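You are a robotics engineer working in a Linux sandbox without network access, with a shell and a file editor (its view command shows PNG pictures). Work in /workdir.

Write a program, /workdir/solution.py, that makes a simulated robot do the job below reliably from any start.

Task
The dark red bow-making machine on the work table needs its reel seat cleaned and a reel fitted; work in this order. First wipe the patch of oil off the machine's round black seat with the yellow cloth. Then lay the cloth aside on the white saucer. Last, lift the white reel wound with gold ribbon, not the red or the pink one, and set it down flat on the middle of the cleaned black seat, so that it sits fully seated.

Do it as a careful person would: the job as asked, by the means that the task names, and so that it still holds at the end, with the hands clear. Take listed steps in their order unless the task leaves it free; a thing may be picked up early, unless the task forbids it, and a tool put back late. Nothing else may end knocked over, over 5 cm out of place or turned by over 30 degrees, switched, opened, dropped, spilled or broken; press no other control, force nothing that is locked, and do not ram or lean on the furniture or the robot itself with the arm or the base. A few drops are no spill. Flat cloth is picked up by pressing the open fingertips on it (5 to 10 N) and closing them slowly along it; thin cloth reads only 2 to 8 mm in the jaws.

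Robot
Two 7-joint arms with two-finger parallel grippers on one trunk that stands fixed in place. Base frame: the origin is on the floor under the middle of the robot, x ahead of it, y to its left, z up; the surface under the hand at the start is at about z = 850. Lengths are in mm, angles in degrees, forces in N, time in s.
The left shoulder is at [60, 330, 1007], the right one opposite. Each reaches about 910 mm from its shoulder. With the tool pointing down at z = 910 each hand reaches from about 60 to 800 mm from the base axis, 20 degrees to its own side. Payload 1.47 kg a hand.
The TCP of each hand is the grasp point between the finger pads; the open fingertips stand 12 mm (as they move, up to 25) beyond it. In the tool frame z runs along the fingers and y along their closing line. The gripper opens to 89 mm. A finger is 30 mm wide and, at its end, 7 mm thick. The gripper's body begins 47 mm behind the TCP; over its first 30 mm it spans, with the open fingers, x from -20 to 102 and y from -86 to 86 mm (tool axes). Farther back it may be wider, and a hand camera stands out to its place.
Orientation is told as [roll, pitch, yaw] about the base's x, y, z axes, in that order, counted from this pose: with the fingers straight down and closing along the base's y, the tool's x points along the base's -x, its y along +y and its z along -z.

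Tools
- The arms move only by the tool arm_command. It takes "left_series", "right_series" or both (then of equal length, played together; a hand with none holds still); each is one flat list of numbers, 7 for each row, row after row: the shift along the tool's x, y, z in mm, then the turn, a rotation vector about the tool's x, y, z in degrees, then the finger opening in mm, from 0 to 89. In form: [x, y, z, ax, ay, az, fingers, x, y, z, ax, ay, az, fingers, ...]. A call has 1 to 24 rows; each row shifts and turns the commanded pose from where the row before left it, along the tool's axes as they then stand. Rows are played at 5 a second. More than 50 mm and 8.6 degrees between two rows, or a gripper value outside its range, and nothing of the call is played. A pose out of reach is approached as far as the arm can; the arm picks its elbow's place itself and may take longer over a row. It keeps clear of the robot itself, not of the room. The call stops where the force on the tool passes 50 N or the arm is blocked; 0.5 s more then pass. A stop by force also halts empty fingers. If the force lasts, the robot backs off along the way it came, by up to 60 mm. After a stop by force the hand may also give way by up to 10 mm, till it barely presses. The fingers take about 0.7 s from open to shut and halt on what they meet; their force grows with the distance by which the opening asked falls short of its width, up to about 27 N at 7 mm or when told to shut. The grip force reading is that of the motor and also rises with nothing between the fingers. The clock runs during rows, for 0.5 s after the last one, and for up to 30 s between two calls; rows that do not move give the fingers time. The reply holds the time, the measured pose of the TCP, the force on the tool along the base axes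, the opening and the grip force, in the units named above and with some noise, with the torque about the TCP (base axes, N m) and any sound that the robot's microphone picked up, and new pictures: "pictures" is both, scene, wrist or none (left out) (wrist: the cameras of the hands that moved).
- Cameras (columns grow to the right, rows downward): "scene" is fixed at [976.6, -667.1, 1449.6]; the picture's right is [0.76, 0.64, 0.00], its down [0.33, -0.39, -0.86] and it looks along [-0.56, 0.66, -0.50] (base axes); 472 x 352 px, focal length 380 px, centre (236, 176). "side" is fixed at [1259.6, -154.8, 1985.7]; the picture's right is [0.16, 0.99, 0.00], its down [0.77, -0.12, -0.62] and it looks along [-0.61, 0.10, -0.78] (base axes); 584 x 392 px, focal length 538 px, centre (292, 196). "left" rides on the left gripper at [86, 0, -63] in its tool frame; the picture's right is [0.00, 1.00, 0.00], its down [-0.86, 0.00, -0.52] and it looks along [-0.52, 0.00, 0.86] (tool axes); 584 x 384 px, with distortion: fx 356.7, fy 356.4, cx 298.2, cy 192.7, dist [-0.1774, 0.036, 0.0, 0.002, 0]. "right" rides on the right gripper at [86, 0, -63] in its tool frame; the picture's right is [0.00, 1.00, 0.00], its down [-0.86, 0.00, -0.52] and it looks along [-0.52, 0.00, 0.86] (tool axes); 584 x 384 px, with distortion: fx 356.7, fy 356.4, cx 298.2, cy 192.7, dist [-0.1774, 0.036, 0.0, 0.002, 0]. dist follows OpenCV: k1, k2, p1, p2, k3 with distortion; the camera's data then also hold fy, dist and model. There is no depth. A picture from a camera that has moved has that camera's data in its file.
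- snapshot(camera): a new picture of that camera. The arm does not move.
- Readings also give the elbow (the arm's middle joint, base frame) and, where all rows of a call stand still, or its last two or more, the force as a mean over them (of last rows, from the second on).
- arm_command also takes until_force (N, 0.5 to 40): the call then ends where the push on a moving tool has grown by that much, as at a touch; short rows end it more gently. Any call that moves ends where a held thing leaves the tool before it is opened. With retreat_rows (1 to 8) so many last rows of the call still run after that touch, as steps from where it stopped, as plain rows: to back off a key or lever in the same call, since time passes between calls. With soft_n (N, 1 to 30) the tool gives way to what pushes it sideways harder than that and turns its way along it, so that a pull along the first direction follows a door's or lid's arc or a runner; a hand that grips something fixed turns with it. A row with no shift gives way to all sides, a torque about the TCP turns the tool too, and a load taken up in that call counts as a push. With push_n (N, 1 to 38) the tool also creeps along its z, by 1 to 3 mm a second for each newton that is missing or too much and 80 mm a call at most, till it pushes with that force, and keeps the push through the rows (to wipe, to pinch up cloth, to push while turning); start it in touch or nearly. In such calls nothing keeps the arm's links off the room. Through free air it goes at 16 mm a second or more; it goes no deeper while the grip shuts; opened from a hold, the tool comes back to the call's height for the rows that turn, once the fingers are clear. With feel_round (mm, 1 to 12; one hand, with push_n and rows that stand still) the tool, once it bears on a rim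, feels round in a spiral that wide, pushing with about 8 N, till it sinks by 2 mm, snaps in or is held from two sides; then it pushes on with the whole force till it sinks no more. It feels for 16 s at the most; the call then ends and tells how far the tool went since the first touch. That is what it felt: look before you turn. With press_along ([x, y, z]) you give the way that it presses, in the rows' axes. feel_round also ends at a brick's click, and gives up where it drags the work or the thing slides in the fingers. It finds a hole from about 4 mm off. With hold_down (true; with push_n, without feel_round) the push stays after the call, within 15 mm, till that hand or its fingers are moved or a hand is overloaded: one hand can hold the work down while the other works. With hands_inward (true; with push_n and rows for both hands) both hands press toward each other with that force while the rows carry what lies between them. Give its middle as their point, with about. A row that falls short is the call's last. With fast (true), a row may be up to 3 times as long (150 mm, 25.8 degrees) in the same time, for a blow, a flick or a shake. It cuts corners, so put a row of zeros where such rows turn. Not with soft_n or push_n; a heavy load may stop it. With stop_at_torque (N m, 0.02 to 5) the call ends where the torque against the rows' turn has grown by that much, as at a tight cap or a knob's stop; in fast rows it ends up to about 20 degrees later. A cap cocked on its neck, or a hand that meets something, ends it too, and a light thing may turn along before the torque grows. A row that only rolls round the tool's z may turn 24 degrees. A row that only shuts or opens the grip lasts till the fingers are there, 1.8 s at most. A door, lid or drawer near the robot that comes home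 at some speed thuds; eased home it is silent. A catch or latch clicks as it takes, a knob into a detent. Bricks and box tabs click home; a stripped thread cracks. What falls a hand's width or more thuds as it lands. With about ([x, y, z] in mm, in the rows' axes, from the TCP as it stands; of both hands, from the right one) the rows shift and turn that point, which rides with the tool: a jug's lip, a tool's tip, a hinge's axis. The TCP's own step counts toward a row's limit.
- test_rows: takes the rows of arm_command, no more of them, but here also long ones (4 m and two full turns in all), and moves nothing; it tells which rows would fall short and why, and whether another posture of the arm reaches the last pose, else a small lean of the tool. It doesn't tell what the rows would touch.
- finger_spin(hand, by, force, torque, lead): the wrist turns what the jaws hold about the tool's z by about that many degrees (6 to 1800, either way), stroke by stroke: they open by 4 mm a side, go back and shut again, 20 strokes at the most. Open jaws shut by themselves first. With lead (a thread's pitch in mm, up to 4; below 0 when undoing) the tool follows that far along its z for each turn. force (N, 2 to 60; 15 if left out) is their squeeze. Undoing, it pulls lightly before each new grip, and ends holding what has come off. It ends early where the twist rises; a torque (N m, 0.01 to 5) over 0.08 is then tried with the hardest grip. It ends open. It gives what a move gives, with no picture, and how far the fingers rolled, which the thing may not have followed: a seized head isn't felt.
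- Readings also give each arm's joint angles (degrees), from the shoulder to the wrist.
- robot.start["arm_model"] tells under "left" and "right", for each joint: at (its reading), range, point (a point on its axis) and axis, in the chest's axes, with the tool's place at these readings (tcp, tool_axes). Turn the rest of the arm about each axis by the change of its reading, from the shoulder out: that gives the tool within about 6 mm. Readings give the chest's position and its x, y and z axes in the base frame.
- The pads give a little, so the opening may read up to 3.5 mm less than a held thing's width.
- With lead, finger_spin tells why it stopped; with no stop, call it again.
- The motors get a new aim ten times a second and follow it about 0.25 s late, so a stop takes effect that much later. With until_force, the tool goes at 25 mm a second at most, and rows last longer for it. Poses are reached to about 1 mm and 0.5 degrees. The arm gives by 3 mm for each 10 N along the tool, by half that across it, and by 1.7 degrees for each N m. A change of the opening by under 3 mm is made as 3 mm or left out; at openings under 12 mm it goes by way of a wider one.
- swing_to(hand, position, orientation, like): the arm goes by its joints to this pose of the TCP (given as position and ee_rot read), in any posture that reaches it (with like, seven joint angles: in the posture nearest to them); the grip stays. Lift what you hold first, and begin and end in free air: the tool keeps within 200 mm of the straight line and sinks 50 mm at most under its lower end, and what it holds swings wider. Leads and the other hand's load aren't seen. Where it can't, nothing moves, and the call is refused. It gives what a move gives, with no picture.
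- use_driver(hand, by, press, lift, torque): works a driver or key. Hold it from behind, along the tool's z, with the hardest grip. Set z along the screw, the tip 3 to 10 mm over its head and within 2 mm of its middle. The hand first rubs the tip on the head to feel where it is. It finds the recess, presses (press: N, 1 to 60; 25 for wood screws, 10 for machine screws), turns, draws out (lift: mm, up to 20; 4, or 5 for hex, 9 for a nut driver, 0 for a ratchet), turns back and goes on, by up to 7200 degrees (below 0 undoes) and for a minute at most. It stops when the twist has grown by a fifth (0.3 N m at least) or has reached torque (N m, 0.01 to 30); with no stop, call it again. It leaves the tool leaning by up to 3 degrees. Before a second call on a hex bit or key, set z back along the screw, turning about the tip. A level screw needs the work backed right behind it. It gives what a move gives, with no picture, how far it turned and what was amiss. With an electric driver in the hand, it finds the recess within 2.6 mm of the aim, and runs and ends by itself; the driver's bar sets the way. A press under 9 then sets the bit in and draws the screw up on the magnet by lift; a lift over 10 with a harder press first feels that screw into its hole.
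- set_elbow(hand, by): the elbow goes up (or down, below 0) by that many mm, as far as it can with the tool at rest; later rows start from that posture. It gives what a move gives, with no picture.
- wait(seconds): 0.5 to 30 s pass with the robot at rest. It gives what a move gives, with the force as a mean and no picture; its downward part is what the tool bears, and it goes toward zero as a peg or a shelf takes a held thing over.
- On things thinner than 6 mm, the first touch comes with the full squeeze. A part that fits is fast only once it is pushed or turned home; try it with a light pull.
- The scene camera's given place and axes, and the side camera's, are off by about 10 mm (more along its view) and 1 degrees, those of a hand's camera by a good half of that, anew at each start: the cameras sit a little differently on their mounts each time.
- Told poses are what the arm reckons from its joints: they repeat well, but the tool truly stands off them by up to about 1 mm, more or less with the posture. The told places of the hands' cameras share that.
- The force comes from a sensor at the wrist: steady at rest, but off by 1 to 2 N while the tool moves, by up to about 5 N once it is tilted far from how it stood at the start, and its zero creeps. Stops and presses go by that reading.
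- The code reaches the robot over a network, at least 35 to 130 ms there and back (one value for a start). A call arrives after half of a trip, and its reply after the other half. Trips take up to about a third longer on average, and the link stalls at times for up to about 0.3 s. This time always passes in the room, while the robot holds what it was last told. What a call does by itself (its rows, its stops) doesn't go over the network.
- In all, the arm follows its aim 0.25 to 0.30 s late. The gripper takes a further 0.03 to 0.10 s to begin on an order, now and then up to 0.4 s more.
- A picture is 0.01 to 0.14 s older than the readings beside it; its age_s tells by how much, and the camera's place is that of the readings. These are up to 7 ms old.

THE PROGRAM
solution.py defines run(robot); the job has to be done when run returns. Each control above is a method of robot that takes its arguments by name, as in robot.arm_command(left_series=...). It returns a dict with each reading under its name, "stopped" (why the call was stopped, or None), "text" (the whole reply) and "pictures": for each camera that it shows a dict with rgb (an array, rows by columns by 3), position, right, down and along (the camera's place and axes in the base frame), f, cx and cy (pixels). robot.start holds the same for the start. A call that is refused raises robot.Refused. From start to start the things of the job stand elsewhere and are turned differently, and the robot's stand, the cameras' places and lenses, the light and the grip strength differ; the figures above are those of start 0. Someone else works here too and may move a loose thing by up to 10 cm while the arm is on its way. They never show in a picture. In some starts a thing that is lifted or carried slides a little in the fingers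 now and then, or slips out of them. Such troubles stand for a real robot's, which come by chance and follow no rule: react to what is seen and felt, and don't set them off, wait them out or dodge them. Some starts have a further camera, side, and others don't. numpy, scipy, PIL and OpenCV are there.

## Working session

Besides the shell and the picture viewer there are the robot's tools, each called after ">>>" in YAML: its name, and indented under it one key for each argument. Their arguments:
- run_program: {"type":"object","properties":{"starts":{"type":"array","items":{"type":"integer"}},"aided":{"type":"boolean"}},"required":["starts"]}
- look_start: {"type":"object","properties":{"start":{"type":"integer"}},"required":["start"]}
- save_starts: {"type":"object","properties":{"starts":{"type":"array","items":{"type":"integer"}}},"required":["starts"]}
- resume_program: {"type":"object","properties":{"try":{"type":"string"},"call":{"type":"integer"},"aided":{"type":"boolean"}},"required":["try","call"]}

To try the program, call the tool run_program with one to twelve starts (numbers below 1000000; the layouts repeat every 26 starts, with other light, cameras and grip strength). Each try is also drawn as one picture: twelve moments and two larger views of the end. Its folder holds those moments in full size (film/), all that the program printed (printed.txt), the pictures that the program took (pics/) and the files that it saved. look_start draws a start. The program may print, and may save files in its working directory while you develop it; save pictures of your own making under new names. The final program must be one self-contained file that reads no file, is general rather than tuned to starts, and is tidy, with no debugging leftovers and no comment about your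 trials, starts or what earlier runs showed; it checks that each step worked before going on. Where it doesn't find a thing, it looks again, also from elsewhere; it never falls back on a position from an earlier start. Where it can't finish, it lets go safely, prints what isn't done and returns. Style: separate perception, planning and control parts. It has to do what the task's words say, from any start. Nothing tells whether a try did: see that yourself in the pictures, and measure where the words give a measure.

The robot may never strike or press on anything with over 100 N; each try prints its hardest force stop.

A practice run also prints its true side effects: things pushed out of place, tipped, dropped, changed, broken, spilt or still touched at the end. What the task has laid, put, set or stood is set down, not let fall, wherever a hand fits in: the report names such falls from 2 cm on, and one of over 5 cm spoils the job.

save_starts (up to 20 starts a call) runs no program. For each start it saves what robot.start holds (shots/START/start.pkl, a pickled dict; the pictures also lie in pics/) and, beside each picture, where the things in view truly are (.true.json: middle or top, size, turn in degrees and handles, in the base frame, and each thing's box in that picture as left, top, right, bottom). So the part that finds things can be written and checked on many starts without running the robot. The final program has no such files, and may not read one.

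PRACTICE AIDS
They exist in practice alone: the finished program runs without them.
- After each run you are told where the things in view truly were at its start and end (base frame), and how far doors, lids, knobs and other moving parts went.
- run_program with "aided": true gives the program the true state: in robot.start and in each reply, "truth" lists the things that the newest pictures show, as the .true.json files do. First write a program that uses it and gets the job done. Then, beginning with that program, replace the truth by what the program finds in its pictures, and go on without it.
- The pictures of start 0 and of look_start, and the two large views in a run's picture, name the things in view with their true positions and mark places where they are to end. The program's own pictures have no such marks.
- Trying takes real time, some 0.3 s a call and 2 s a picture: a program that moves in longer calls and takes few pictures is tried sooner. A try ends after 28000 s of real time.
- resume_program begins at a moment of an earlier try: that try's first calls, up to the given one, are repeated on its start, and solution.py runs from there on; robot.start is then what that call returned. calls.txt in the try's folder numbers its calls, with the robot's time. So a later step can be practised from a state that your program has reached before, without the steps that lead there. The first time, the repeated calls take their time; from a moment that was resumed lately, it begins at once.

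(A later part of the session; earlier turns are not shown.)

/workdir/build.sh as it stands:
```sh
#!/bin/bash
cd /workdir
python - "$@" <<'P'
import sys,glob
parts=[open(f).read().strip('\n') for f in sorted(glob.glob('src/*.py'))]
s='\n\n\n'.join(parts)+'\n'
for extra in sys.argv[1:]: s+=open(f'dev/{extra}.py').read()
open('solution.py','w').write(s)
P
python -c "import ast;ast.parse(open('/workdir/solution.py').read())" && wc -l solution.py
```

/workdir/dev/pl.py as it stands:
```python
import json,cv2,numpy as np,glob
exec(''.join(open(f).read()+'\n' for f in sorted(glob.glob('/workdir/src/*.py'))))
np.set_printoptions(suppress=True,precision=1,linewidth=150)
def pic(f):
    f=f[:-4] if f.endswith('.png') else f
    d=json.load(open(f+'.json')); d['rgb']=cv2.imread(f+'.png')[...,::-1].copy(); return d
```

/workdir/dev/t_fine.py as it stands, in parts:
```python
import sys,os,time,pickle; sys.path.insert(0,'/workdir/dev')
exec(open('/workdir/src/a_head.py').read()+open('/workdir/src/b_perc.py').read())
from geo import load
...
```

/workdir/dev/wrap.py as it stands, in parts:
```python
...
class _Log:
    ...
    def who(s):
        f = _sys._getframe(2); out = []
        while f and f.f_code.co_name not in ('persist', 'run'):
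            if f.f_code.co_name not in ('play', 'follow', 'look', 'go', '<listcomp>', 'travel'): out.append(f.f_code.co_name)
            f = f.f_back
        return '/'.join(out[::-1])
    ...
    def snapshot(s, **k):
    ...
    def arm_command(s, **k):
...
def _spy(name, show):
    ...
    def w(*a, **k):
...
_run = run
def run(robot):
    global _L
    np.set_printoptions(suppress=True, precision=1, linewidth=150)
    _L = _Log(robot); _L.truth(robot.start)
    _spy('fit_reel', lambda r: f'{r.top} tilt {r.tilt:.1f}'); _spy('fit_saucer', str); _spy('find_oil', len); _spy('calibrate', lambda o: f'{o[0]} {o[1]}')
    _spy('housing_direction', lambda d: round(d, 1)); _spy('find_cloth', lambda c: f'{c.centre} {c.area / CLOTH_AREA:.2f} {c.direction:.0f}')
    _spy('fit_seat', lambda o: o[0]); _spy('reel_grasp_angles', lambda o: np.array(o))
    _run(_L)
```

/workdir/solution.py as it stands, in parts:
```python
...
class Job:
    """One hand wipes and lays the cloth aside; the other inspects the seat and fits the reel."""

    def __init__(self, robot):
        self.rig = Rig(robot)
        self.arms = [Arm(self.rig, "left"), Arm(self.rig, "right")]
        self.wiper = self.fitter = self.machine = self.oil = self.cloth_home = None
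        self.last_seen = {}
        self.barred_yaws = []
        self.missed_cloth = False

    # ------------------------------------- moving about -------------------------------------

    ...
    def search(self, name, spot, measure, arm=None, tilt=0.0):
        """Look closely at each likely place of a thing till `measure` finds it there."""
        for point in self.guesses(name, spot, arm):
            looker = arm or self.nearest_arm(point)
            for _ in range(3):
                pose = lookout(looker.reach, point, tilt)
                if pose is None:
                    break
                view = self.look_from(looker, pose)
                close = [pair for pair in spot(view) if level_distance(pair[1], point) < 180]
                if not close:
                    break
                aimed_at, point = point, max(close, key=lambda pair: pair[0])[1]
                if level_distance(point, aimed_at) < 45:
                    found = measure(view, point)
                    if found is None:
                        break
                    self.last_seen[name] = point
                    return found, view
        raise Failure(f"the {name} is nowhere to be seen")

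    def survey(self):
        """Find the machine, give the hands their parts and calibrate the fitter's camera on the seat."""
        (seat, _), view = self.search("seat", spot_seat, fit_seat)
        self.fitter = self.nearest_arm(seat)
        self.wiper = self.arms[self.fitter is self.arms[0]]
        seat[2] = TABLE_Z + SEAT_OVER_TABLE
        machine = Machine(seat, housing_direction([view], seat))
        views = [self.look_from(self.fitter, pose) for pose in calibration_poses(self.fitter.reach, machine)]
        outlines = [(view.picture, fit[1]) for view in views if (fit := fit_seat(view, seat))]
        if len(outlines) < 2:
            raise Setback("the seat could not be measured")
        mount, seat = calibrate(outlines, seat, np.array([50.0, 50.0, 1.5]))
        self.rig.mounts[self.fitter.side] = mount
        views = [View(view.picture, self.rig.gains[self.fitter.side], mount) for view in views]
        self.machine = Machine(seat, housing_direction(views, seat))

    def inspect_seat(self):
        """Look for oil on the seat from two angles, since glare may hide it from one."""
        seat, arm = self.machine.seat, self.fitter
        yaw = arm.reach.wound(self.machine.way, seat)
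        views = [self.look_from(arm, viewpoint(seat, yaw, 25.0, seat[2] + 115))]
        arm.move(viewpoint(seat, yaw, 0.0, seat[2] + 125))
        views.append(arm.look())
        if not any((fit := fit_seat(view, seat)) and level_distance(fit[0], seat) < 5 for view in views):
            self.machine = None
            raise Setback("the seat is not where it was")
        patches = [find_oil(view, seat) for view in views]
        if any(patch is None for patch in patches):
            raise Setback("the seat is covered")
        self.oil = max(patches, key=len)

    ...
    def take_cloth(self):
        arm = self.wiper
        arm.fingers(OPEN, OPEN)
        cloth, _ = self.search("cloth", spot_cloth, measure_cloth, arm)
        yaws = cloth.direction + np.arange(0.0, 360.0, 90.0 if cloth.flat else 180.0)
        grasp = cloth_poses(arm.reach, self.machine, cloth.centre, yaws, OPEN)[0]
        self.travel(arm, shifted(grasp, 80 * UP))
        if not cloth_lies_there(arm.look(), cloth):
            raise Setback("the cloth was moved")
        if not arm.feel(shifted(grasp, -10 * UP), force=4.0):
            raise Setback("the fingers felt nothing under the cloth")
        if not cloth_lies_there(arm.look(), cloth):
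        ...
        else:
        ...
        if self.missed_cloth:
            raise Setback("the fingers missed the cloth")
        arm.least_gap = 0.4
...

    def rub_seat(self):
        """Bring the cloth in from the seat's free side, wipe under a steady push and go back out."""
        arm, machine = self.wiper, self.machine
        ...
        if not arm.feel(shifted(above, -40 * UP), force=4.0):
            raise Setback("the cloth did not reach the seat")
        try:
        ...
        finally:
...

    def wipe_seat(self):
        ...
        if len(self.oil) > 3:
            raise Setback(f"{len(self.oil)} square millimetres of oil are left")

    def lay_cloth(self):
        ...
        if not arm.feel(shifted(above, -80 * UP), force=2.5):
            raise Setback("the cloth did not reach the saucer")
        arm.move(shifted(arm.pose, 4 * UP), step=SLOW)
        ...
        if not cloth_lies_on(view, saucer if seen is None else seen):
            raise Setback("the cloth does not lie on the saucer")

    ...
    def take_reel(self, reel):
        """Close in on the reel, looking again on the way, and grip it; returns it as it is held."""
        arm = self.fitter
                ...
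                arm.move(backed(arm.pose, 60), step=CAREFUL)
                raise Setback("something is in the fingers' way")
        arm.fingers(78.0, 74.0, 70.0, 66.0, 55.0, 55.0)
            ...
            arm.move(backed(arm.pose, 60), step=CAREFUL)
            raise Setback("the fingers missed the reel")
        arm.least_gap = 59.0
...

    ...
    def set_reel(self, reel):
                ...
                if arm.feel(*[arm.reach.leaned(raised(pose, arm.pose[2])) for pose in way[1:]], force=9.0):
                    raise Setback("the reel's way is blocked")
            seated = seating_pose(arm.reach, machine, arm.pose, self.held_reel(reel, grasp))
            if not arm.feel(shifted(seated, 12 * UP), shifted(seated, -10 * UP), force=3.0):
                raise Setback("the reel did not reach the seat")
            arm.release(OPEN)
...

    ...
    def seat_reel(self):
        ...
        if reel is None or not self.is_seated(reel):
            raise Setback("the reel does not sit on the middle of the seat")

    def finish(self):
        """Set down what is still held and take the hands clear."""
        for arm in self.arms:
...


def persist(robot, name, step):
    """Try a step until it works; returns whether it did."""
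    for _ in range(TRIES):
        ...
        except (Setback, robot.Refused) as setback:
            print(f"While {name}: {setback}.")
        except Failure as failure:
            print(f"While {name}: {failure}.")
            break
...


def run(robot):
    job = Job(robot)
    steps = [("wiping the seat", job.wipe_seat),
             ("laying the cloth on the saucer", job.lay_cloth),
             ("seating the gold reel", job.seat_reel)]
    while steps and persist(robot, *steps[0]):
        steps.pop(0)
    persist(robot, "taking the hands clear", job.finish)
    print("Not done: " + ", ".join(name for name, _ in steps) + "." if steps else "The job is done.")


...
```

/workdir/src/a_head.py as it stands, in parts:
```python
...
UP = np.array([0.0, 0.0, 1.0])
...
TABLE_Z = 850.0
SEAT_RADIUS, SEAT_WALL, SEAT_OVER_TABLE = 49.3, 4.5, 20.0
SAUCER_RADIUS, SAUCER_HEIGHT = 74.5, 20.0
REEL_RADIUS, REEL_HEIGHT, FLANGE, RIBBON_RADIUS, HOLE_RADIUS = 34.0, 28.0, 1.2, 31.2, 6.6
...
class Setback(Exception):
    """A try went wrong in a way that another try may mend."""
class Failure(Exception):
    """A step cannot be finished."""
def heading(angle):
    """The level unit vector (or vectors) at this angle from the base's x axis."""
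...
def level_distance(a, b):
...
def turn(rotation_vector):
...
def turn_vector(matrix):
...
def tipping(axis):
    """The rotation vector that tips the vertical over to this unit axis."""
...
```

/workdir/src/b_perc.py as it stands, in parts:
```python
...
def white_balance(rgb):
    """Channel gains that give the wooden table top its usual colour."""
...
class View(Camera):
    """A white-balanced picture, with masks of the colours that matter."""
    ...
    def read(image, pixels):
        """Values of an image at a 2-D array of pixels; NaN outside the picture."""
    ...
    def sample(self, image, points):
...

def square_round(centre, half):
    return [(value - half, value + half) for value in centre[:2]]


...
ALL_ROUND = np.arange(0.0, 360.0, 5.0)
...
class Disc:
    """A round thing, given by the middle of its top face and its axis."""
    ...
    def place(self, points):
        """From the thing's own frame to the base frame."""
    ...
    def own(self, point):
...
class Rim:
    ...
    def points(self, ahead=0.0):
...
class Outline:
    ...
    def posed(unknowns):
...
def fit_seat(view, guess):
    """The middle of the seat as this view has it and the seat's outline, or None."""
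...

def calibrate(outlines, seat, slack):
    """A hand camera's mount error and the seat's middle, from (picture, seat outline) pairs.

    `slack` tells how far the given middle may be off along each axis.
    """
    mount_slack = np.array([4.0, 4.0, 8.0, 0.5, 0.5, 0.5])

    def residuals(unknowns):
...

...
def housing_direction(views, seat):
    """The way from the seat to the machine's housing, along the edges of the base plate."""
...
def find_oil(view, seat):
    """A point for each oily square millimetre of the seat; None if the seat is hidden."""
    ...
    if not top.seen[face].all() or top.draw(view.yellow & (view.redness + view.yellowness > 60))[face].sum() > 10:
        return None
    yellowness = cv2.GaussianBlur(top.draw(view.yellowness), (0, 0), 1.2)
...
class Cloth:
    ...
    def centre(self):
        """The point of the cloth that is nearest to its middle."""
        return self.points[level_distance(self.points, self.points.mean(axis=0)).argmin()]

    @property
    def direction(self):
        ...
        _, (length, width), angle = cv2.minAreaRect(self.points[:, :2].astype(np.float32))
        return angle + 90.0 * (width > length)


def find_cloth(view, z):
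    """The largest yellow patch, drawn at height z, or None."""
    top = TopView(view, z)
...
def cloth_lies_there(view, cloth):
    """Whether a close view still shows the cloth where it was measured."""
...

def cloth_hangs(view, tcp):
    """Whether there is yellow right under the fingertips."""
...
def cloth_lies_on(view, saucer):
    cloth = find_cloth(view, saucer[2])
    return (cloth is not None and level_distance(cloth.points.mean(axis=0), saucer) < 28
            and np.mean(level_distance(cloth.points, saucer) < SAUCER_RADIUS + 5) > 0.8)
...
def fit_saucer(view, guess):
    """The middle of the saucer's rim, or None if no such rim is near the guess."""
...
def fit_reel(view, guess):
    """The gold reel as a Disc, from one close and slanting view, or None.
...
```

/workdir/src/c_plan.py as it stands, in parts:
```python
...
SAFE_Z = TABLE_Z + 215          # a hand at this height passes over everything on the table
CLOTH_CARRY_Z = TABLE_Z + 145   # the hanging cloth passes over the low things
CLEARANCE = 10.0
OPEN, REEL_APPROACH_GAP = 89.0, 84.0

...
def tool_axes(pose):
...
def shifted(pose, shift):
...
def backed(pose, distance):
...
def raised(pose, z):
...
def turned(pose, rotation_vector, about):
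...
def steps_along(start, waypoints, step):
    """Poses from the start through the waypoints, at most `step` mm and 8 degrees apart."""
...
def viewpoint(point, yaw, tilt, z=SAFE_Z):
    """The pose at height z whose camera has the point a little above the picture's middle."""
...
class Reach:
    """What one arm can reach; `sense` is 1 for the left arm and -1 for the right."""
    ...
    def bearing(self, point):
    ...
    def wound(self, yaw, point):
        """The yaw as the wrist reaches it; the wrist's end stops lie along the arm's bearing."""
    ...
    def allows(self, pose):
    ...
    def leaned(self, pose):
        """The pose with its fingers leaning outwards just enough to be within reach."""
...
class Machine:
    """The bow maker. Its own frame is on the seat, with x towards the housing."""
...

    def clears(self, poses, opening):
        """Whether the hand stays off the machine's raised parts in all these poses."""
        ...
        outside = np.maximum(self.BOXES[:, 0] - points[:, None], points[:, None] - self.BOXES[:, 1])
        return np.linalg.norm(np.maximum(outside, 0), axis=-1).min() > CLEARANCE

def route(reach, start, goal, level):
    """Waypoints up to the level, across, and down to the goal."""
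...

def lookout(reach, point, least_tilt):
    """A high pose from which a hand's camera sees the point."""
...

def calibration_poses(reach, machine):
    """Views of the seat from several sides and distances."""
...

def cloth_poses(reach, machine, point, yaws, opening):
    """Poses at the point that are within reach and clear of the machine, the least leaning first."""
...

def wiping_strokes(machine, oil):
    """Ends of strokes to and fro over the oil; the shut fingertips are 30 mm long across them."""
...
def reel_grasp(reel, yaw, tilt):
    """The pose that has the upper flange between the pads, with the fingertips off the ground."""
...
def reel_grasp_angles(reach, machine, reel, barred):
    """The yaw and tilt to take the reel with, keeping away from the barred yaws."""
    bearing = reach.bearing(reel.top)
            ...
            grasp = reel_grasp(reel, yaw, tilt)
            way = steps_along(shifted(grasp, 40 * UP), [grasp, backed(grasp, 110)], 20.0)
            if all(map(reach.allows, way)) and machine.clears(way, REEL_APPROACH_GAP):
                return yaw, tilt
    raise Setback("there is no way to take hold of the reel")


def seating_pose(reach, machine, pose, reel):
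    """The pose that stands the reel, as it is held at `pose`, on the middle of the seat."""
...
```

```bash
cd /workdir && python - <<'E'
def sub(p,pairs):
    s=open(p).read()
    for a,b in pairs:
        assert a in s,(p,a)
        s=s.replace(a,b)
    open(p,'w').write(s)
def between(p,a,b,new):
    s=open(p).read(); i=s.index(a); j=s.index(b,i) if b else len(s)
    open(p,'w').write(s[:i]+new+s[j:])
P='src/c_plan.py'
between(P,'def lookout','def calibration_poses','''def lookout(reach, point, least_tilt, other_hand):
    """A high pose, away from the other hand, from which a hand's camera sees the point; or None."""
    for tilt in np.arange(least_tilt, 46.0, 5.0):
        pose = viewpoint(point, reach.bearing(point) + 22 * reach.sense, tilt)
        if reach.allows(pose) and level_distance(pose[:3], other_hand[:3]) > 230:
            return pose
    return None


''')
between(P,'def cloth_poses','def wiping_strokes','''def free_pose(reach, machine, point, yaws, opening):
    """A pose at the point that is within reach and clear of the machine, or None.

    Of the given yaws it takes one near the yaw of the wiping, with little lean to the side.
    """
    poses = [reach.leaned(posed(point, reach.wound(yaw, point))) for yaw in yaws]
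    usable = [pose for pose in poses if reach.allows(pose)
              and machine.clears(steps_along(pose, [raised(pose, SAFE_Z)], 20.0), opening)]
    wiping_yaw = reach.wound(machine.way, machine.seat)
    return min(usable, key=lambda pose: abs(pose[5] - wiping_yaw) + 2 * abs(pose[3]), default=None)


def cloth_grasp(reach, machine, cloth):
    """A pose on the cloth, as near its middle as the machine lets the hand, and closing across it."""
    aligned = cloth.direction + np.arange(0.0, 360.0, 90.0 if cloth.flat else 180.0)
    for back in (0.0, 20.0, 40.0, 60.0):
        point = cloth.nearest(cloth.centre - back * heading(machine.way)) + 20 * UP
        for yaws in (aligned, machine.way + ALL_ROUND[::3]):
            grasp = free_pose(reach, machine, point, yaws, OPEN)
            if grasp is not None:
                return grasp
    raise Setback("there is no way to take hold of the cloth")


''')
sub(P,[("steps_along(shifted(grasp, 40 * UP)","steps_along(shifted(grasp, 50 * UP)"),
("    raise Setback(\"there is no way to take hold of the reel\")","    return None"),
('"""The yaw and tilt to take the reel with, keeping away from the barred yaws."""','"""The yaw and tilt to take the reel with, keeping away from the barred yaws; or None."""')])
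between(P,'def seating_pose',None,'''def carried(reel, before, after):
    """Where a reel is that the hand has carried from one pose to another."""
    rotation = tool_axes(after) @ tool_axes(before).T
    return Disc(after[:3] + rotation @ (reel.top - before[:3]), rotation @ reel.axis)


def after_sliding(reel, earlier, now):
    """The held reel, moved as it has moved between two sightings from the same hand."""
    if earlier is None or now is None:
        return now or reel
    shift, axis = now.top - earlier.top, reel.axis + now.axis - earlier.axis
    if np.linalg.norm(shift) < 2.5 and np.linalg.norm(axis - reel.axis) < 0.05:
        return reel
    return Disc(reel.top + shift, axis / np.linalg.norm(axis))


def seating_pose(reach, machine, pose, reel):
    """The pose that stands the reel, as it is held at `pose`, on the middle of the seat.

    A reel that sits askew in the fingers is righted as far as there is room.
    """
    for share in (1.0, 0.5, 0.0):
        righted = turned(pose, -share * tipping(reel.axis), reel.top)
        seated = turned(righted, (machine.way - righted[5]) * UP, reel.top)
        seated[:3] += machine.seat + REEL_HEIGHT * UP - reel.top
        seated[5] = reach.wound(seated[5], machine.seat)
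        if reach.allows(seated) and machine.clears([seated], REEL_APPROACH_GAP):
            break
    return seated


def carrying_way(reach, machine, saucer, start, seated):
    """A way that ends above the seat and keeps the reel low, so that a slip does no harm."""
    side = machine.own(start[:3])[1]
    for lift in (20.0, 50.0):
        last = shifted(seated, lift * UP)
        first = raised(start, max(last[2], start[2] + 15))
        gates = [np.concatenate([machine.place([x, y, last[2] - machine.seat[2]]), (first + share * (last - first))[3:]])
                 for x in (-20, -70) for y in (np.clip(side, -110, 110), side) for share in (0.8, 1.0, 0.4, 0.0)]
        for way in [[first, last]] + [[first, gate, last] for gate in gates]:
            poses = steps_along(first, way[1:], 15.0)
            over_saucer = min(level_distance(pose[:3], saucer) for pose in poses) < SAUCER_RADIUS + REEL_RADIUS + 15
            if (lift > 40 or not over_saucer) and all(map(reach.allows, poses)) and machine.clears(poses, 2 * REEL_RADIUS):
                return way
    return route(reach, start, shifted(seated, 20 * UP), SAFE_Z)
''')
sub('src/b_perc.py',[('''        """The point of the cloth that is nearest to its middle."""
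        return self.points[level_distance(self.points, self.points.mean(axis=0)).argmin()]
''','''        return self.points.mean(axis=0)
'''),('''        return angle + 90.0 * (width > length)
''','''        return angle + 90.0 * (width > length)

    def nearest(self, point):
        return self.points[level_distance(self.points, point).argmin()]
'''),("level_distance(cloth.points.mean(axis=0), saucer)","level_distance(cloth.centre, saucer)"),
('''def cloth_hangs(''','''def near_paper(view, point):
    """Whether the pink tissue paper shows round the point."""
    around = point + np.multiply.outer([40.0, 60.0, 80.0], heading(ALL_ROUND))
    return np.nan_to_num(view.sample(view.pink, around)).mean() > 0.1


def cloth_hangs(''')])
E
cat > src/d_ctrl.py <<'E'
# ======================================================================================
# Control
# ======================================================================================

FAST, CAREFUL, SLOW = 42.0, 20.0, 5.0   # mm a row
MOST_ROWS = 24
LEAST_GAP = {"cloth": 0.5, "reel": 59.0}   # a narrower finger gap means that the thing is not held


class Rig:
    """The robot's latest readings, its cameras, and where things were last."""

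    def __init__(self, robot):
        self.robot, self.readings = robot, robot.start
        self.gains = {name: white_balance(picture["rgb"]) for name, picture in robot.start["pictures"].items()}
        self.mounts = {name: np.zeros(6) for name in self.gains}
        self.fixed_cameras = [name for name in self.gains if name not in ("left", "right")]
        self.places = {}

    def look(self, camera):
        picture = self.robot.snapshot(camera=camera)["pictures"][camera]
        return View(picture, self.gains[camera], self.mounts[camera])

    def note(self, name, place):
        """Remember a thing's place; returns whether it is still where it was last."""
        before, self.places[name] = self.places.get(name), place
        return before is not None and level_distance(before, place) < 8


class Arm:
    """One arm, moved by absolute poses. It notices when a held thing slips out."""

    def __init__(self, rig, side):
        self.rig, self.side = rig, side
        sense = 1 if side == "left" else -1
        self.reach = Reach(np.asarray(rig.readings["chest position"]) + [60.0, 330.0 * sense, 0.0], sense)
        self.opening, self.held = OPEN, None

    @property
    def pose(self):
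        position, (roll, pitch, yaw) = np.asarray(self.reading("position")), self.reading("ee_rot")
        return np.array([*position, roll, pitch, self.reach.wound(yaw, position)])

    @property
    def gap(self):
        return self.reading("finger_gap")

    def reading(self, name):
        return self.rig.readings[f"{self.side}_{name}"]

    def look(self):
        return self.rig.look(self.side)

    def play(self, poses, openings, **options):
        """Step through poses that begin with the present one; returns why it stopped, or None."""
        rows = [[*(after[:3] - before[:3]) @ tool_axes(before), *turn_vector(tool_axes(before).T @ tool_axes(after)), gap]
                for before, after, gap in zip(poses, poses[1:], np.clip(openings, 0.0, OPEN))]
        for first in range(0, len(rows), MOST_ROWS):
            part = rows[first:first + MOST_ROWS]
            self.rig.readings = self.rig.robot.arm_command(**{f"{self.side}_series": np.ravel(part).tolist()}, **options)
            self.opening = part[-1][-1]
            if self.held and self.gap < LEAST_GAP[self.held]:
                raise Setback(f"the {self.give_up_hold()} slipped out of the fingers")
            if self.rig.readings["stopped"]:
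                break
        return self.rig.readings["stopped"]

    def follow(self, waypoints, step, **options):
        """Go through the waypoints and come to rest; returns why it stopped early, or None."""
        poses = steps_along(self.pose, waypoints, step)
        poses += poses[-1:] * 2
        return self.play(poses, [self.opening] * len(poses), **options)

    def move(self, *waypoints, step=FAST, **options):
        stopped = self.follow(waypoints, step, **options)
        if stopped:
            raise Setback(f"the {self.side} hand was {stopped}")

    def feel(self, *waypoints, force):
        """Move slowly until the hand meets something; returns whether it did."""
        return bool(self.follow(waypoints, SLOW, until_force=force))

    def back_off(self, distance):
        self.move(backed(self.pose, distance), step=CAREFUL)

    def fingers(self, *openings, **options):
        self.play([self.pose] * (len(openings) + 1), openings, **options)

    def give_up_hold(self):
        """Note that the held thing is now below the hand; returns its name."""
        name, self.held = self.held, None
        self.rig.note(name, np.append(self.pose[:2], TABLE_Z + 25))
        return name

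    def release(self, opening):
        """Open the fingers gradually."""
        if self.held:
            self.give_up_hold()
        self.fingers(*np.linspace(self.gap, opening, 4), opening)

    def put_down(self):
        """Set the held thing down where it is."""
        self.feel(shifted(self.pose, (TABLE_Z - self.pose[2]) * UP), force=3.0)
        self.release(OPEN)
E
cat > src/e_job.py <<'E'
# ======================================================================================
# The job
# ======================================================================================

TRIES = 8
SWEEP = [np.array([x, y, TABLE_Z])
         for x, ys in ((500, (300, 100, -100, -300, -500)), (780, (-400, -150, 100, 350))) for y in ys]


class Job:
    """One hand wipes and lays the cloth aside; the other inspects the seat and fits the reel.

    Each step raises Setback when it has not worked, and can be run again from where it left off.
    """

    def __init__(self, robot):
        self.rig = Rig(robot)
        self.arms = [Arm(self.rig, "left"), Arm(self.rig, "right")]
        self.wiper = self.fitter = self.machine = self.oil = self.cloth_home = None
        self.missed_cloth = False
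        self.barred_yaws = []

    # ------------------------------------- moving about -------------------------------------

    def other(self, arm):
        return self.arms[arm is self.arms[0]]

    def nearest_arm(self, point):
        return min(self.arms, key=lambda arm: level_distance(arm.reach.shoulder, point))

    def resting_pose(self, arm):
        """Out of the other hand's way: the cloth waits over its first place, an empty hand high up."""
        if arm.held == "cloth":
            return raised(self.cloth_home, CLOTH_CARRY_Z)
        sense = arm.reach.sense
        return posed([370.0, 440.0 * sense, TABLE_Z + 300], sense * np.clip(sense * arm.pose[5], 45.0, 300.0))

    def go(self, arm, goal):
        way = route(arm.reach, arm.pose, goal, CLOTH_CARRY_Z)
        if arm.held != "cloth" or not self.machine.clears(steps_along(arm.pose, way, 20.0), 0.0):
            way = route(arm.reach, arm.pose, goal, SAFE_Z)
        arm.move(*way, step=CAREFUL if arm.held else FAST)

    def withdraw(self, *arms):
        for arm in arms:
            if np.linalg.norm((self.resting_pose(arm) - arm.pose)[:3]) > 15:
                self.go(arm, self.resting_pose(arm))

    def travel(self, arm, goal):
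        self.withdraw(self.other(arm))
        self.go(arm, goal)

    def look_from(self, arm, pose):
        self.travel(arm, pose)
        return arm.look()

    # ------------------------------------- finding things -------------------------------------

    def look_at(self, point, arm, tilt):
        """A view of the point from the given hand or else the nearer one; None if it can't get one."""
        arm = arm or self.nearest_arm(point)
        pose = lookout(arm.reach, point, tilt, self.resting_pose(self.other(arm)))
        return None if pose is None else self.look_from(arm, pose)

    def guesses(self, name, spot, arm):
        """Likely places of a thing: where it was last, then by the fixed cameras, then by a sweep."""
        if name in self.rig.places:
            yield self.rig.places[name]
        self.withdraw(*self.arms)
        yield from best_places(spot, [self.rig.look(camera) for camera in self.rig.fixed_cameras])
        for point in SWEEP:
            view = self.look_at(point, arm, 15.0)
            if view is not None:
                yield from best_places(spot, [view])

    def search(self, name, spot, measure, arm=None, tilt=0.0):
        """Look closely at each likely place of a thing; returns what `measure` finds, and the view."""
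        for point in self.guesses(name, spot, arm):
            for _ in range(3):
                view = self.look_at(point, arm, tilt)
                close = [place for place in best_places(spot, [view] if view else []) if level_distance(place, point) < 200]
                if not close:
                    break
                aimed_at, point = point, close[0]
                if level_distance(point, aimed_at) < 45 and (found := measure(view, point)) is not None:
                    return found, view
        raise Failure(f"the {name} is nowhere to be seen")

    def survey(self):
        """Find the machine, give the hands their parts and calibrate the fitter's camera on the seat."""
        (seat, _), view = self.search("seat", spot_seat, fit_seat)
        seat[2] = TABLE_Z + SEAT_OVER_TABLE
        self.fitter = self.nearest_arm(seat)
        self.wiper = self.other(self.fitter)
        poses = calibration_poses(self.fitter.reach, Machine(seat, housing_direction([view], seat)))
        views = [self.look_from(self.fitter, pose) for pose in poses]
        outlines = [(view.picture, fit[1]) for view in views if (fit := fit_seat(view, seat))]
        if len(outlines) < 2:
            raise Setback("the seat could not be measured")
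        self.rig.mounts[self.fitter.side], seat = calibrate(outlines, seat)
        self.machine = Machine(seat, housing_direction(views, seat))

    def inspect_seat(self):
        """Look for oil on the seat from two angles, since glare may hide it from one."""
        seat, arm = self.machine.seat, self.fitter
        yaw = arm.reach.wound(self.machine.way, seat)
        views = [self.look_from(arm, viewpoint(seat, yaw, 25.0, seat[2] + 115))]
        arm.move(viewpoint(seat, yaw, 0.0, seat[2] + 125))
        views.append(arm.look())
        patches = [find_oil(view, seat) for view in views]
        if any(patch is None for patch in patches):
            raise Setback("the seat is covered")
        if not any((fit := fit_seat(view, seat)) and level_distance(fit[0], seat) < 5 for view in views):
            self.survey()
            raise Setback("the seat was not where it had been")
        self.oil = max(patches, key=len)

    # ---------------------------------------- the cloth ----------------------------------------

    def take_cloth(self):
        """Pinch up a flat cloth by pressing on it; take a bunched one without, to spare what is under it."""
        arm = self.wiper
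        arm.release(OPEN)
        cloth, view = self.search("cloth", spot_cloth, measure_cloth, arm)
        seen_twice = self.rig.note("cloth", cloth.centre)
        grasp = cloth_grasp(arm.reach, self.machine, cloth)
        self.travel(arm, shifted(grasp, 65 * UP))
        if not (seen_twice or cloth_lies_there(arm.look(), cloth)):
            raise Setback("the cloth is no longer where it was")
        if not arm.feel(shifted(grasp, (TABLE_Z - grasp[2]) * UP), force=4.0):
            raise Setback("the fingers felt nothing under the cloth")
        if not (seen_twice or cloth_lies_there(arm.look(), cloth)):
            raise Setback("the cloth is no longer where it was")
        closing = [*np.linspace(OPEN - 6, 0.0, 15), 0.0, 0.0]
        if cloth.flat or (self.missed_cloth and not near_paper(view, cloth.centre)):
            arm.fingers(OPEN, OPEN, OPEN, *closing, push_n=7.0)
        else:
            arm.back_off(14.0)
            arm.fingers(*closing)
        arm.move(arm.reach.leaned(raised(arm.pose, CLOTH_CARRY_Z)), step=CAREFUL)
        self.missed_cloth = arm.gap < LEAST_GAP["cloth"]
        if self.missed_cloth:
            raise Setback("the fingers missed the cloth")
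        arm.held = "cloth"
        if not cloth_hangs(arm.look(), arm.pose[:3]):
            arm.put_down()
            raise Setback("the fingers took something other than the cloth")
        if self.cloth_home is None:
            self.cloth_home = grasp

    def rub_seat(self):
        """Bring the cloth in from the seat's free side, wipe under a steady push and go back out."""
        arm, machine = self.wiper, self.machine
        yaw = arm.reach.wound(machine.way, machine.seat)
        strokes = wiping_strokes(machine, self.oil)
        gate = arm.reach.leaned(posed(machine.place([-50, 0, 75]), yaw))
        above = arm.reach.leaned(posed(strokes[0] + 55 * UP, yaw))
        self.travel(arm, gate)
        arm.move(above, step=CAREFUL)
        if not arm.feel(shifted(above, -40 * UP), force=4.0):
            raise Setback("the cloth did not reach the seat")
        touch = shifted(above, (arm.pose[2] - above[2]) * UP)
        arm.move(*[shifted(touch, stroke - strokes[0]) for stroke in strokes], step=9.0, push_n=8.0)
        arm.move(shifted(arm.pose, 25 * UP), gate, step=CAREFUL)

    def wipe_seat(self):
        if self.machine is None:
            self.survey()
        if self.oil is None:
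            self.inspect_seat()
        if not self.wiper.held:
            self.take_cloth()
        self.rub_seat()
        self.inspect_seat()
        if len(self.oil) > 3:
            raise Setback(f"{len(self.oil)} square millimetres of oil are left")

    def lay_cloth(self):
        arm = self.wiper
        if not arm.held:
            self.take_cloth()
        saucer, _ = self.search("saucer", spot_saucer, fit_saucer, self.fitter)
        seen_twice = self.rig.note("saucer", saucer)
        above = free_pose(arm.reach, self.machine, saucer + 75 * UP, self.machine.way + ALL_ROUND[::3], 40.0)
        if above is None:
            raise Setback("the hand has no room over the saucer")
        seen = fit_saucer(self.look_from(arm, above), saucer)
        if not (seen_twice or (seen is not None and level_distance(seen, saucer) < 18)):
            raise Setback("the saucer is no longer where it was")
        if not arm.feel(shifted(above, -80 * UP), force=2.5):
            raise Setback("the cloth did not reach the saucer")
        arm.move(shifted(arm.pose, 4 * UP), step=SLOW)
        arm.release(40.0)
        arm.move(above, step=CAREFUL)
        arm.release(OPEN)
        view = self.look_from(arm, arm.reach.leaned(viewpoint(saucer, above[5], 0.0)))
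        seen = fit_saucer(view, saucer)
        if seen is None:
            seen, view = self.search("saucer", spot_saucer, fit_saucer, self.fitter)
        if not cloth_lies_on(view, seen):
            raise Setback("the cloth does not lie on the saucer")

    # ---------------------------------------- the reel ----------------------------------------

    def take_reel(self, reel):
        """Close in on the reel, looking again on the way, and grip it; returns it as it is held."""
        arm = self.fitter
        angles = reel_grasp_angles(arm.reach, self.machine, reel, self.barred_yaws)
        if angles is None:
            self.barred_yaws = []
            raise Setback("there is no way to take hold of the reel")
        self.barred_yaws.append(angles[0])
        arm.release(REEL_APPROACH_GAP)
        self.travel(arm, backed(reel_grasp(reel, *angles), 110))
        for distance in (65, 35, 0):
            reel = fit_reel(arm.look(), reel)
            if reel is None:
                raise Setback("the reel is no longer where it was")
            grasp = reel_grasp(reel, *angles)
            if arm.feel(backed(grasp, distance + 15), backed(grasp, distance), force=5.0):
                raise Setback("something is in the fingers' way")
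        arm.fingers(78.0, 74.0, 70.0, 66.0, 55.0, 55.0)
        if abs(arm.gap - 2 * REEL_RADIUS) > 7:
            arm.release(OPEN)
            raise Setback("the fingers missed the reel")
        arm.held, self.barred_yaws = "reel", []
        closing_line = tool_axes(arm.pose)[:, 1]
        return Disc(reel.top - closing_line * ((reel.top - arm.pose[:3]) @ closing_line), reel.axis)

    def set_reel(self, reel):
        """Carry the held reel to the seat, see how it sits in the fingers, lower it and let go."""
        arm, machine = self.fitter, self.machine
        grasp, gripped = arm.pose, fit_reel(arm.look(), reel)
        first, *rest = carrying_way(arm.reach, machine, self.rig.places["saucer"], grasp,
                                    seating_pose(arm.reach, machine, grasp, reel))
        if arm.feel(first, force=9.0):
            raise Setback("the reel does not come free")
        if arm.feel(*rest, force=9.0):
            arm.move(arm.reach.leaned(shifted(arm.pose, 45 * UP)), step=SLOW)
            if arm.feel(*[arm.reach.leaned(raised(pose, arm.pose[2])) for pose in rest], force=9.0):
                raise Setback("the reel's way is blocked")
        reel, gripped = carried(reel, grasp, arm.pose), gripped and carried(gripped, grasp, arm.pose)
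        reel = after_sliding(reel, gripped, fit_reel(arm.look(), gripped or reel))
        seated = seating_pose(arm.reach, machine, arm.pose, reel)
        if not arm.feel(shifted(seated, 12 * UP), shifted(seated, -12 * UP), force=3.0):
            raise Setback("the reel did not reach the seat")
        arm.release(OPEN)

    def is_seated(self, reel):
        miss = reel.top - REEL_HEIGHT * reel.axis - self.machine.seat
        return np.hypot(*miss[:2]) < 3.5 and abs(miss[2]) < 6 and reel.tilt < 5

    def seat_reel(self):
        arm = self.fitter
        reel, _ = self.search("reel", spot_reel, measure_reel, arm, tilt=20.0)
        if not self.rig.note("reel", reel.top):
            self.barred_yaws = []
        if self.is_seated(reel):
            return
        try:
            self.set_reel(self.take_reel(reel))
        finally:
            if arm.held:
                arm.put_down()
            if arm.pose[2] < CLOTH_CARRY_Z:
                arm.back_off(80.0)
        reel = fit_reel(arm.look(), Disc(self.machine.seat + REEL_HEIGHT * UP, UP))
        if reel is None or not self.is_seated(reel):
            raise Setback("the reel does not sit on the middle of the seat")

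    def finish(self):
        """Set down what is still held and take the hands clear."""
        for arm in self.arms:
            if arm.held:
                arm.put_down()
            self.withdraw(arm)


def persist(robot, name, step):
    """Try a step until it works; returns whether it did."""
    for _ in range(TRIES):
        try:
            step()
            return True
        except (Setback, robot.Refused) as setback:
            print(f"While {name}: {setback}.")
        except Failure as failure:
            print(f"While {name}: {failure}.")
            break
    return False


def run(robot):
    job = Job(robot)
    steps = [("wiping the seat", job.wipe_seat),
             ("laying the cloth on the saucer", job.lay_cloth),
             ("seating the gold reel", job.seat_reel)]
    while steps and persist(robot, *steps[0]):
        steps.pop(0)
    undone = [name for name, _ in steps]
    if not persist(robot, "taking the hands clear", job.finish):
        undone.append("taking the hands clear")
    print(f"Not done: {', '.join(undone)}." if undone else "The job is done.")
E
python - <<'E'
def sub(p,pairs):
    s=open(p).read()
    for a,b in pairs:
        assert a in s,(p,a)
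        s=s.replace(a,b)
    open(p,'w').write(s)
sub('/workdir/src/b_perc.py',[('''def calibrate(outlines, seat, slack):
    """A hand camera's mount error and the seat's middle, from (picture, seat outline) pairs.

    `slack` tells how far the given middle may be off along each axis.
    """
    mount_slack = np.array([4.0, 4.0, 8.0, 0.5, 0.5, 0.5])
''','''def calibrate(outlines, seat):
    """A hand camera's mount error and the seat's middle, from (picture, seat outline) pairs."""
    mount_slack, slack = np.array([4.0, 4.0, 8.0, 0.5, 0.5, 0.5]), np.array([50.0, 50.0, 1.5])
'''),('''def square_round(''','''def best_places(spot, views):
    """The three likeliest places, well apart, that a spotting function finds in the views."""
    ranked = [point for _, point in sorted((pair for view in views for pair in spot(view)), key=lambda pair: -pair[0])]
    return [point for number, point in enumerate(ranked)
            if all(level_distance(point, better) > 60 for better in ranked[:number])][:3]


def square_round(''')])
sub('/workdir/dev/wrap.py',[("_spy('fit_seat', lambda o: o[0]);","_spy('fit_seat', lambda o: o[0]); _spy('fit_disc', lambda o: round(float(o[2]), 2)); _spy('after_sliding', lambda r: f'{r.top} tilt {r.tilt:.1f}');"),
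("    _run(_L)","    _run(_fault(_L) if '_fault' in globals() else _L)"),
("'go', '<listcomp>', 'travel')","'go', '<listcomp>', 'travel', 'arm_command', 'snapshot', 'look_from')")])
E
cat > dev/q3.py <<'E'
exec(open('/workdir/dev/pl.py').read())
import time
reach=Reach(np.array([60,330,1007.]),1)
for seat,r,sa in (((460,155),(780,205),(519,-17)),((460,155),(780,205),(647,102)),((460,205),(789,250),(599,-95)),((560,105),(880,155),(685,-100)),((460,155),(590,230),(519,-17)),((460,155),(480,150),(519,-17)),((460,155),(530,190),(519,-17)),((460,155),(870,230),(519,-17)),((460,155),(600,400),(519,-17))):
    m=Machine(np.array([*seat,870.]),90.); reel=Disc(np.array([*r,900.]),UP); t=time.time()
    a=reel_grasp_angles(reach,m,reel,[])
    if a is None: print(r,None); continue
    g=reel_grasp(reel,*a); s=seating_pose(reach,m,g,reel)
    print(r,np.round(a),*[w.round().astype(int) for w in carrying_way(reach,m,np.array([*sa,870.]),g,s)],round(time.time()-t,2))
E
python dev/q3.py; python -c "
import os; print(os.listdir('/workdir/runs/010_start0'))"
```

```text
(780, 205) [ 4. 15.] [776 205 918   0 -15   4] [570 135 918   0 -15  73] [460 151 918   0 -15  90] 0.01
(780, 205) [ 4. 15.] [776 205 948   0 -15   4] [570 135 948   0 -15  73] [460 151 948   0 -15  90] 0.01
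(789, 250) [ 8. 15.] [785 249 918   0 -15   8] [570 185 918   0 -15  74] [460 201 918   0 -15  90] 0.01
(880, 155) [ 2. 37.] [876 155 918   0 -37   2] [670  85 918   0 -37  72] [560 101 918   0 -37  90] 0.01
(590, 230) [123.  15.] [592 227 918   0 -15 123] [570 135 918   0 -15  97] [460 151 918   0 -15  90] 0.07
(480, 150) [87. 15.] [480 146 918   0 -15  87] [460 151 918   0 -15  90] 0.0
(530, 190) [105.  17.] [ 531  186 1065    0  -17  105] [ 460  151 1065    0  -17   90] [460 151 918   0 -17  90] 0.06
(870, 230) [ 7. 29.] [866 230 918   0 -29   7] [570 135 918   0 -29  73] [460 151 918   0 -29  90] 0.01
(600, 400) [93. 15.] [ 600  396 1065    0  -15   93] [ 460  151 1065    0  -15   90] [460 151 918   0 -15  90] 0.16
['log.txt', 'film', 'calls.txt', 'solution.py', 'printed.txt', 'pics', 'film.png']
```

```bash
cd /workdir && python - <<'E'
def sub(p,pairs):
    s=open(p).read()
    for a,b in pairs:
        assert a in s,(p,a)
        s=s.replace(a,b)
    open(p,'w').write(s)
sub('src/c_plan.py',[("steps_along(shifted(grasp, 50 * UP)","steps_along(shifted(grasp, 25 * UP)"),
("def clears(self, poses, opening):","def clears(self, poses, opening, margin=10.0):"),(".min() > CLEARANCE",".min() > margin"),("CLEARANCE = 10.0\n",""),
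("first = raised(start, max(last[2], start[2] + 15))","first = reach.leaned(raised(start, max(last[2], start[2] + 15)))"),
("""            if (lift > 40 or not over_saucer) and all(map(reach.allows, poses)) and machine.clears(poses, 2 * REEL_RADIUS):
                return way""","""            if over_saucer and lift < 40:
                continue
            if all(map(reach.allows, poses)) and machine.clears(poses, 2 * REEL_RADIUS, margin=6.0):
                return way""")])
E
python dev/q3.py | cut -c1-120
cat > dev/fault.py <<'E'


# ---- dev: recovery drills ----
_SCEN = {  # saucer xy -> drills (hand, function, test on the TCP relative to the seat)
    (599, -33): [], 
    (596, -33): [('right', 'rub_seat', lambda p: p[1] > -290), ('left', 'set_reel', lambda p: p[0] < 115)],   # 13: tissue; table by the plate
    (465, -52): [('right', 'rub_seat', lambda p: p[1] > -170), ('left', 'set_reel', lambda p: p[0] < 50)],    # 8: saucer; seat's edge
    (566, 47): [('right', 'rub_seat', lambda p: p[2] < 30 and p[1] > 5), ('left', 'set_reel', lambda p: p[0] < 85)],  # 7: on the seat; plate's edge
    (647, 102): [('right', 'withdraw', lambda p: p[1] < -110), ('left', 'set_reel', lambda p: p[0] < 190)],   # 12: plate's edge; over the saucer
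    (685, -100): 'blind',
}
class _fault:
    def __init__(s, r):
        s.r = r; s.Refused = r.Refused; s.start = s.last = r.start
        T = {t['name']: t for t in r.start['truth']}; s.seat = np.array(T['bow maker reel seat']['top'])
        key = min(_SCEN, key=lambda k: level_distance(np.array(k), np.array(T['saucer']['centre'][:2])))
        s.drills = _SCEN[key]; s.blind = s.drills == 'blind'
        if s.blind: s.drills = []
    def snapshot(s, **k):
        rep = s.r.snapshot(**k)
        if s.blind and k['camera'] in ('scene', 'side'): rep['pictures'][k['camera']]['rgb'] = rep['pictures'][k['camera']]['rgb'] * 0
        return rep
    def arm_command(s, **k):
        h = 'left' if 'left_series' in k else 'right'; rows = np.reshape(k[h + '_series'], (-1, 7)); who = s.r.who()
        for d in s.drills:
            if d[0] == h and d[1] in who and rows[0, 6] < 60:
                p = np.array(s.last[h + '_position']); R = tool_axes(np.array([0, 0, 0, *s.last[h + '_ee_rot']]))
                for i, row in enumerate(rows):
                    p = p + R @ row[:3]; R = R @ turn(row[3:6])
                    if d[2](p - s.seat):
                        s.drills.remove(d); g = row[6]
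                        s.r.arm_command(**{**k, h + '_series': rows[:i + 1].ravel().tolist()})
                        s.r.arm_command(**{h + '_series': [0, 0, 0, 0, 0, 0, g + 30] * 3 + [0, 0, -25 * (p[2] < 905), 0, 0, 0, g + 30]})
                        s.last = dict(s.r.arm_command(**{h + '_series': [0, 0, 0, 0, 0, 0, g] * 4})); s.last['stopped'] = 'drill'
                        return s.last
        s.last = s.r.arm_command(**k); return s.last
E
./build.sh wrap fault
```

```text
(780, 205) [ 4. 15.] [776 205 918   0 -15   4] [570 135 918   0 -15  73] [460 151 918   0 -15  90] 0.01
(780, 205) [ 4. 15.] [776 205 948   0 -15   4] [460 151 948   0 -15  90] 0.01
(789, 250) [ 8. 15.] [785 249 918   0 -15   8] [460 201 918   0 -15  90] 0.0
(880, 155) [ 2. 35.] [876 155 918  -1 -37   2] [670  85 918   0 -35  72] [560 101 918   0 -35  90] 0.01
(590, 230) [123.  15.] [592 227 918   0 -15 123] [570 135 918   0 -15  97] [460 151 918   0 -15  90] 0.07
(480, 150) [87. 15.] [480 146 918   0 -15  87] [460 151 918   0 -15  90] 0.0
(530, 190) [105.  17.] [531 186 918   0 -17 105] [460 151 918   0 -17  90] 0.03
(870, 230) [ 7. 29.] [866 230 918   0 -29   7] [460 151 918   0 -29  90] 0.01
(600, 400) [93. 15.] [ 600  396 1065    0  -15   93] [ 460  151 1065    0  -15   90] [460 151 918   0 -15  90] 0.16
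1227 solution.py
```

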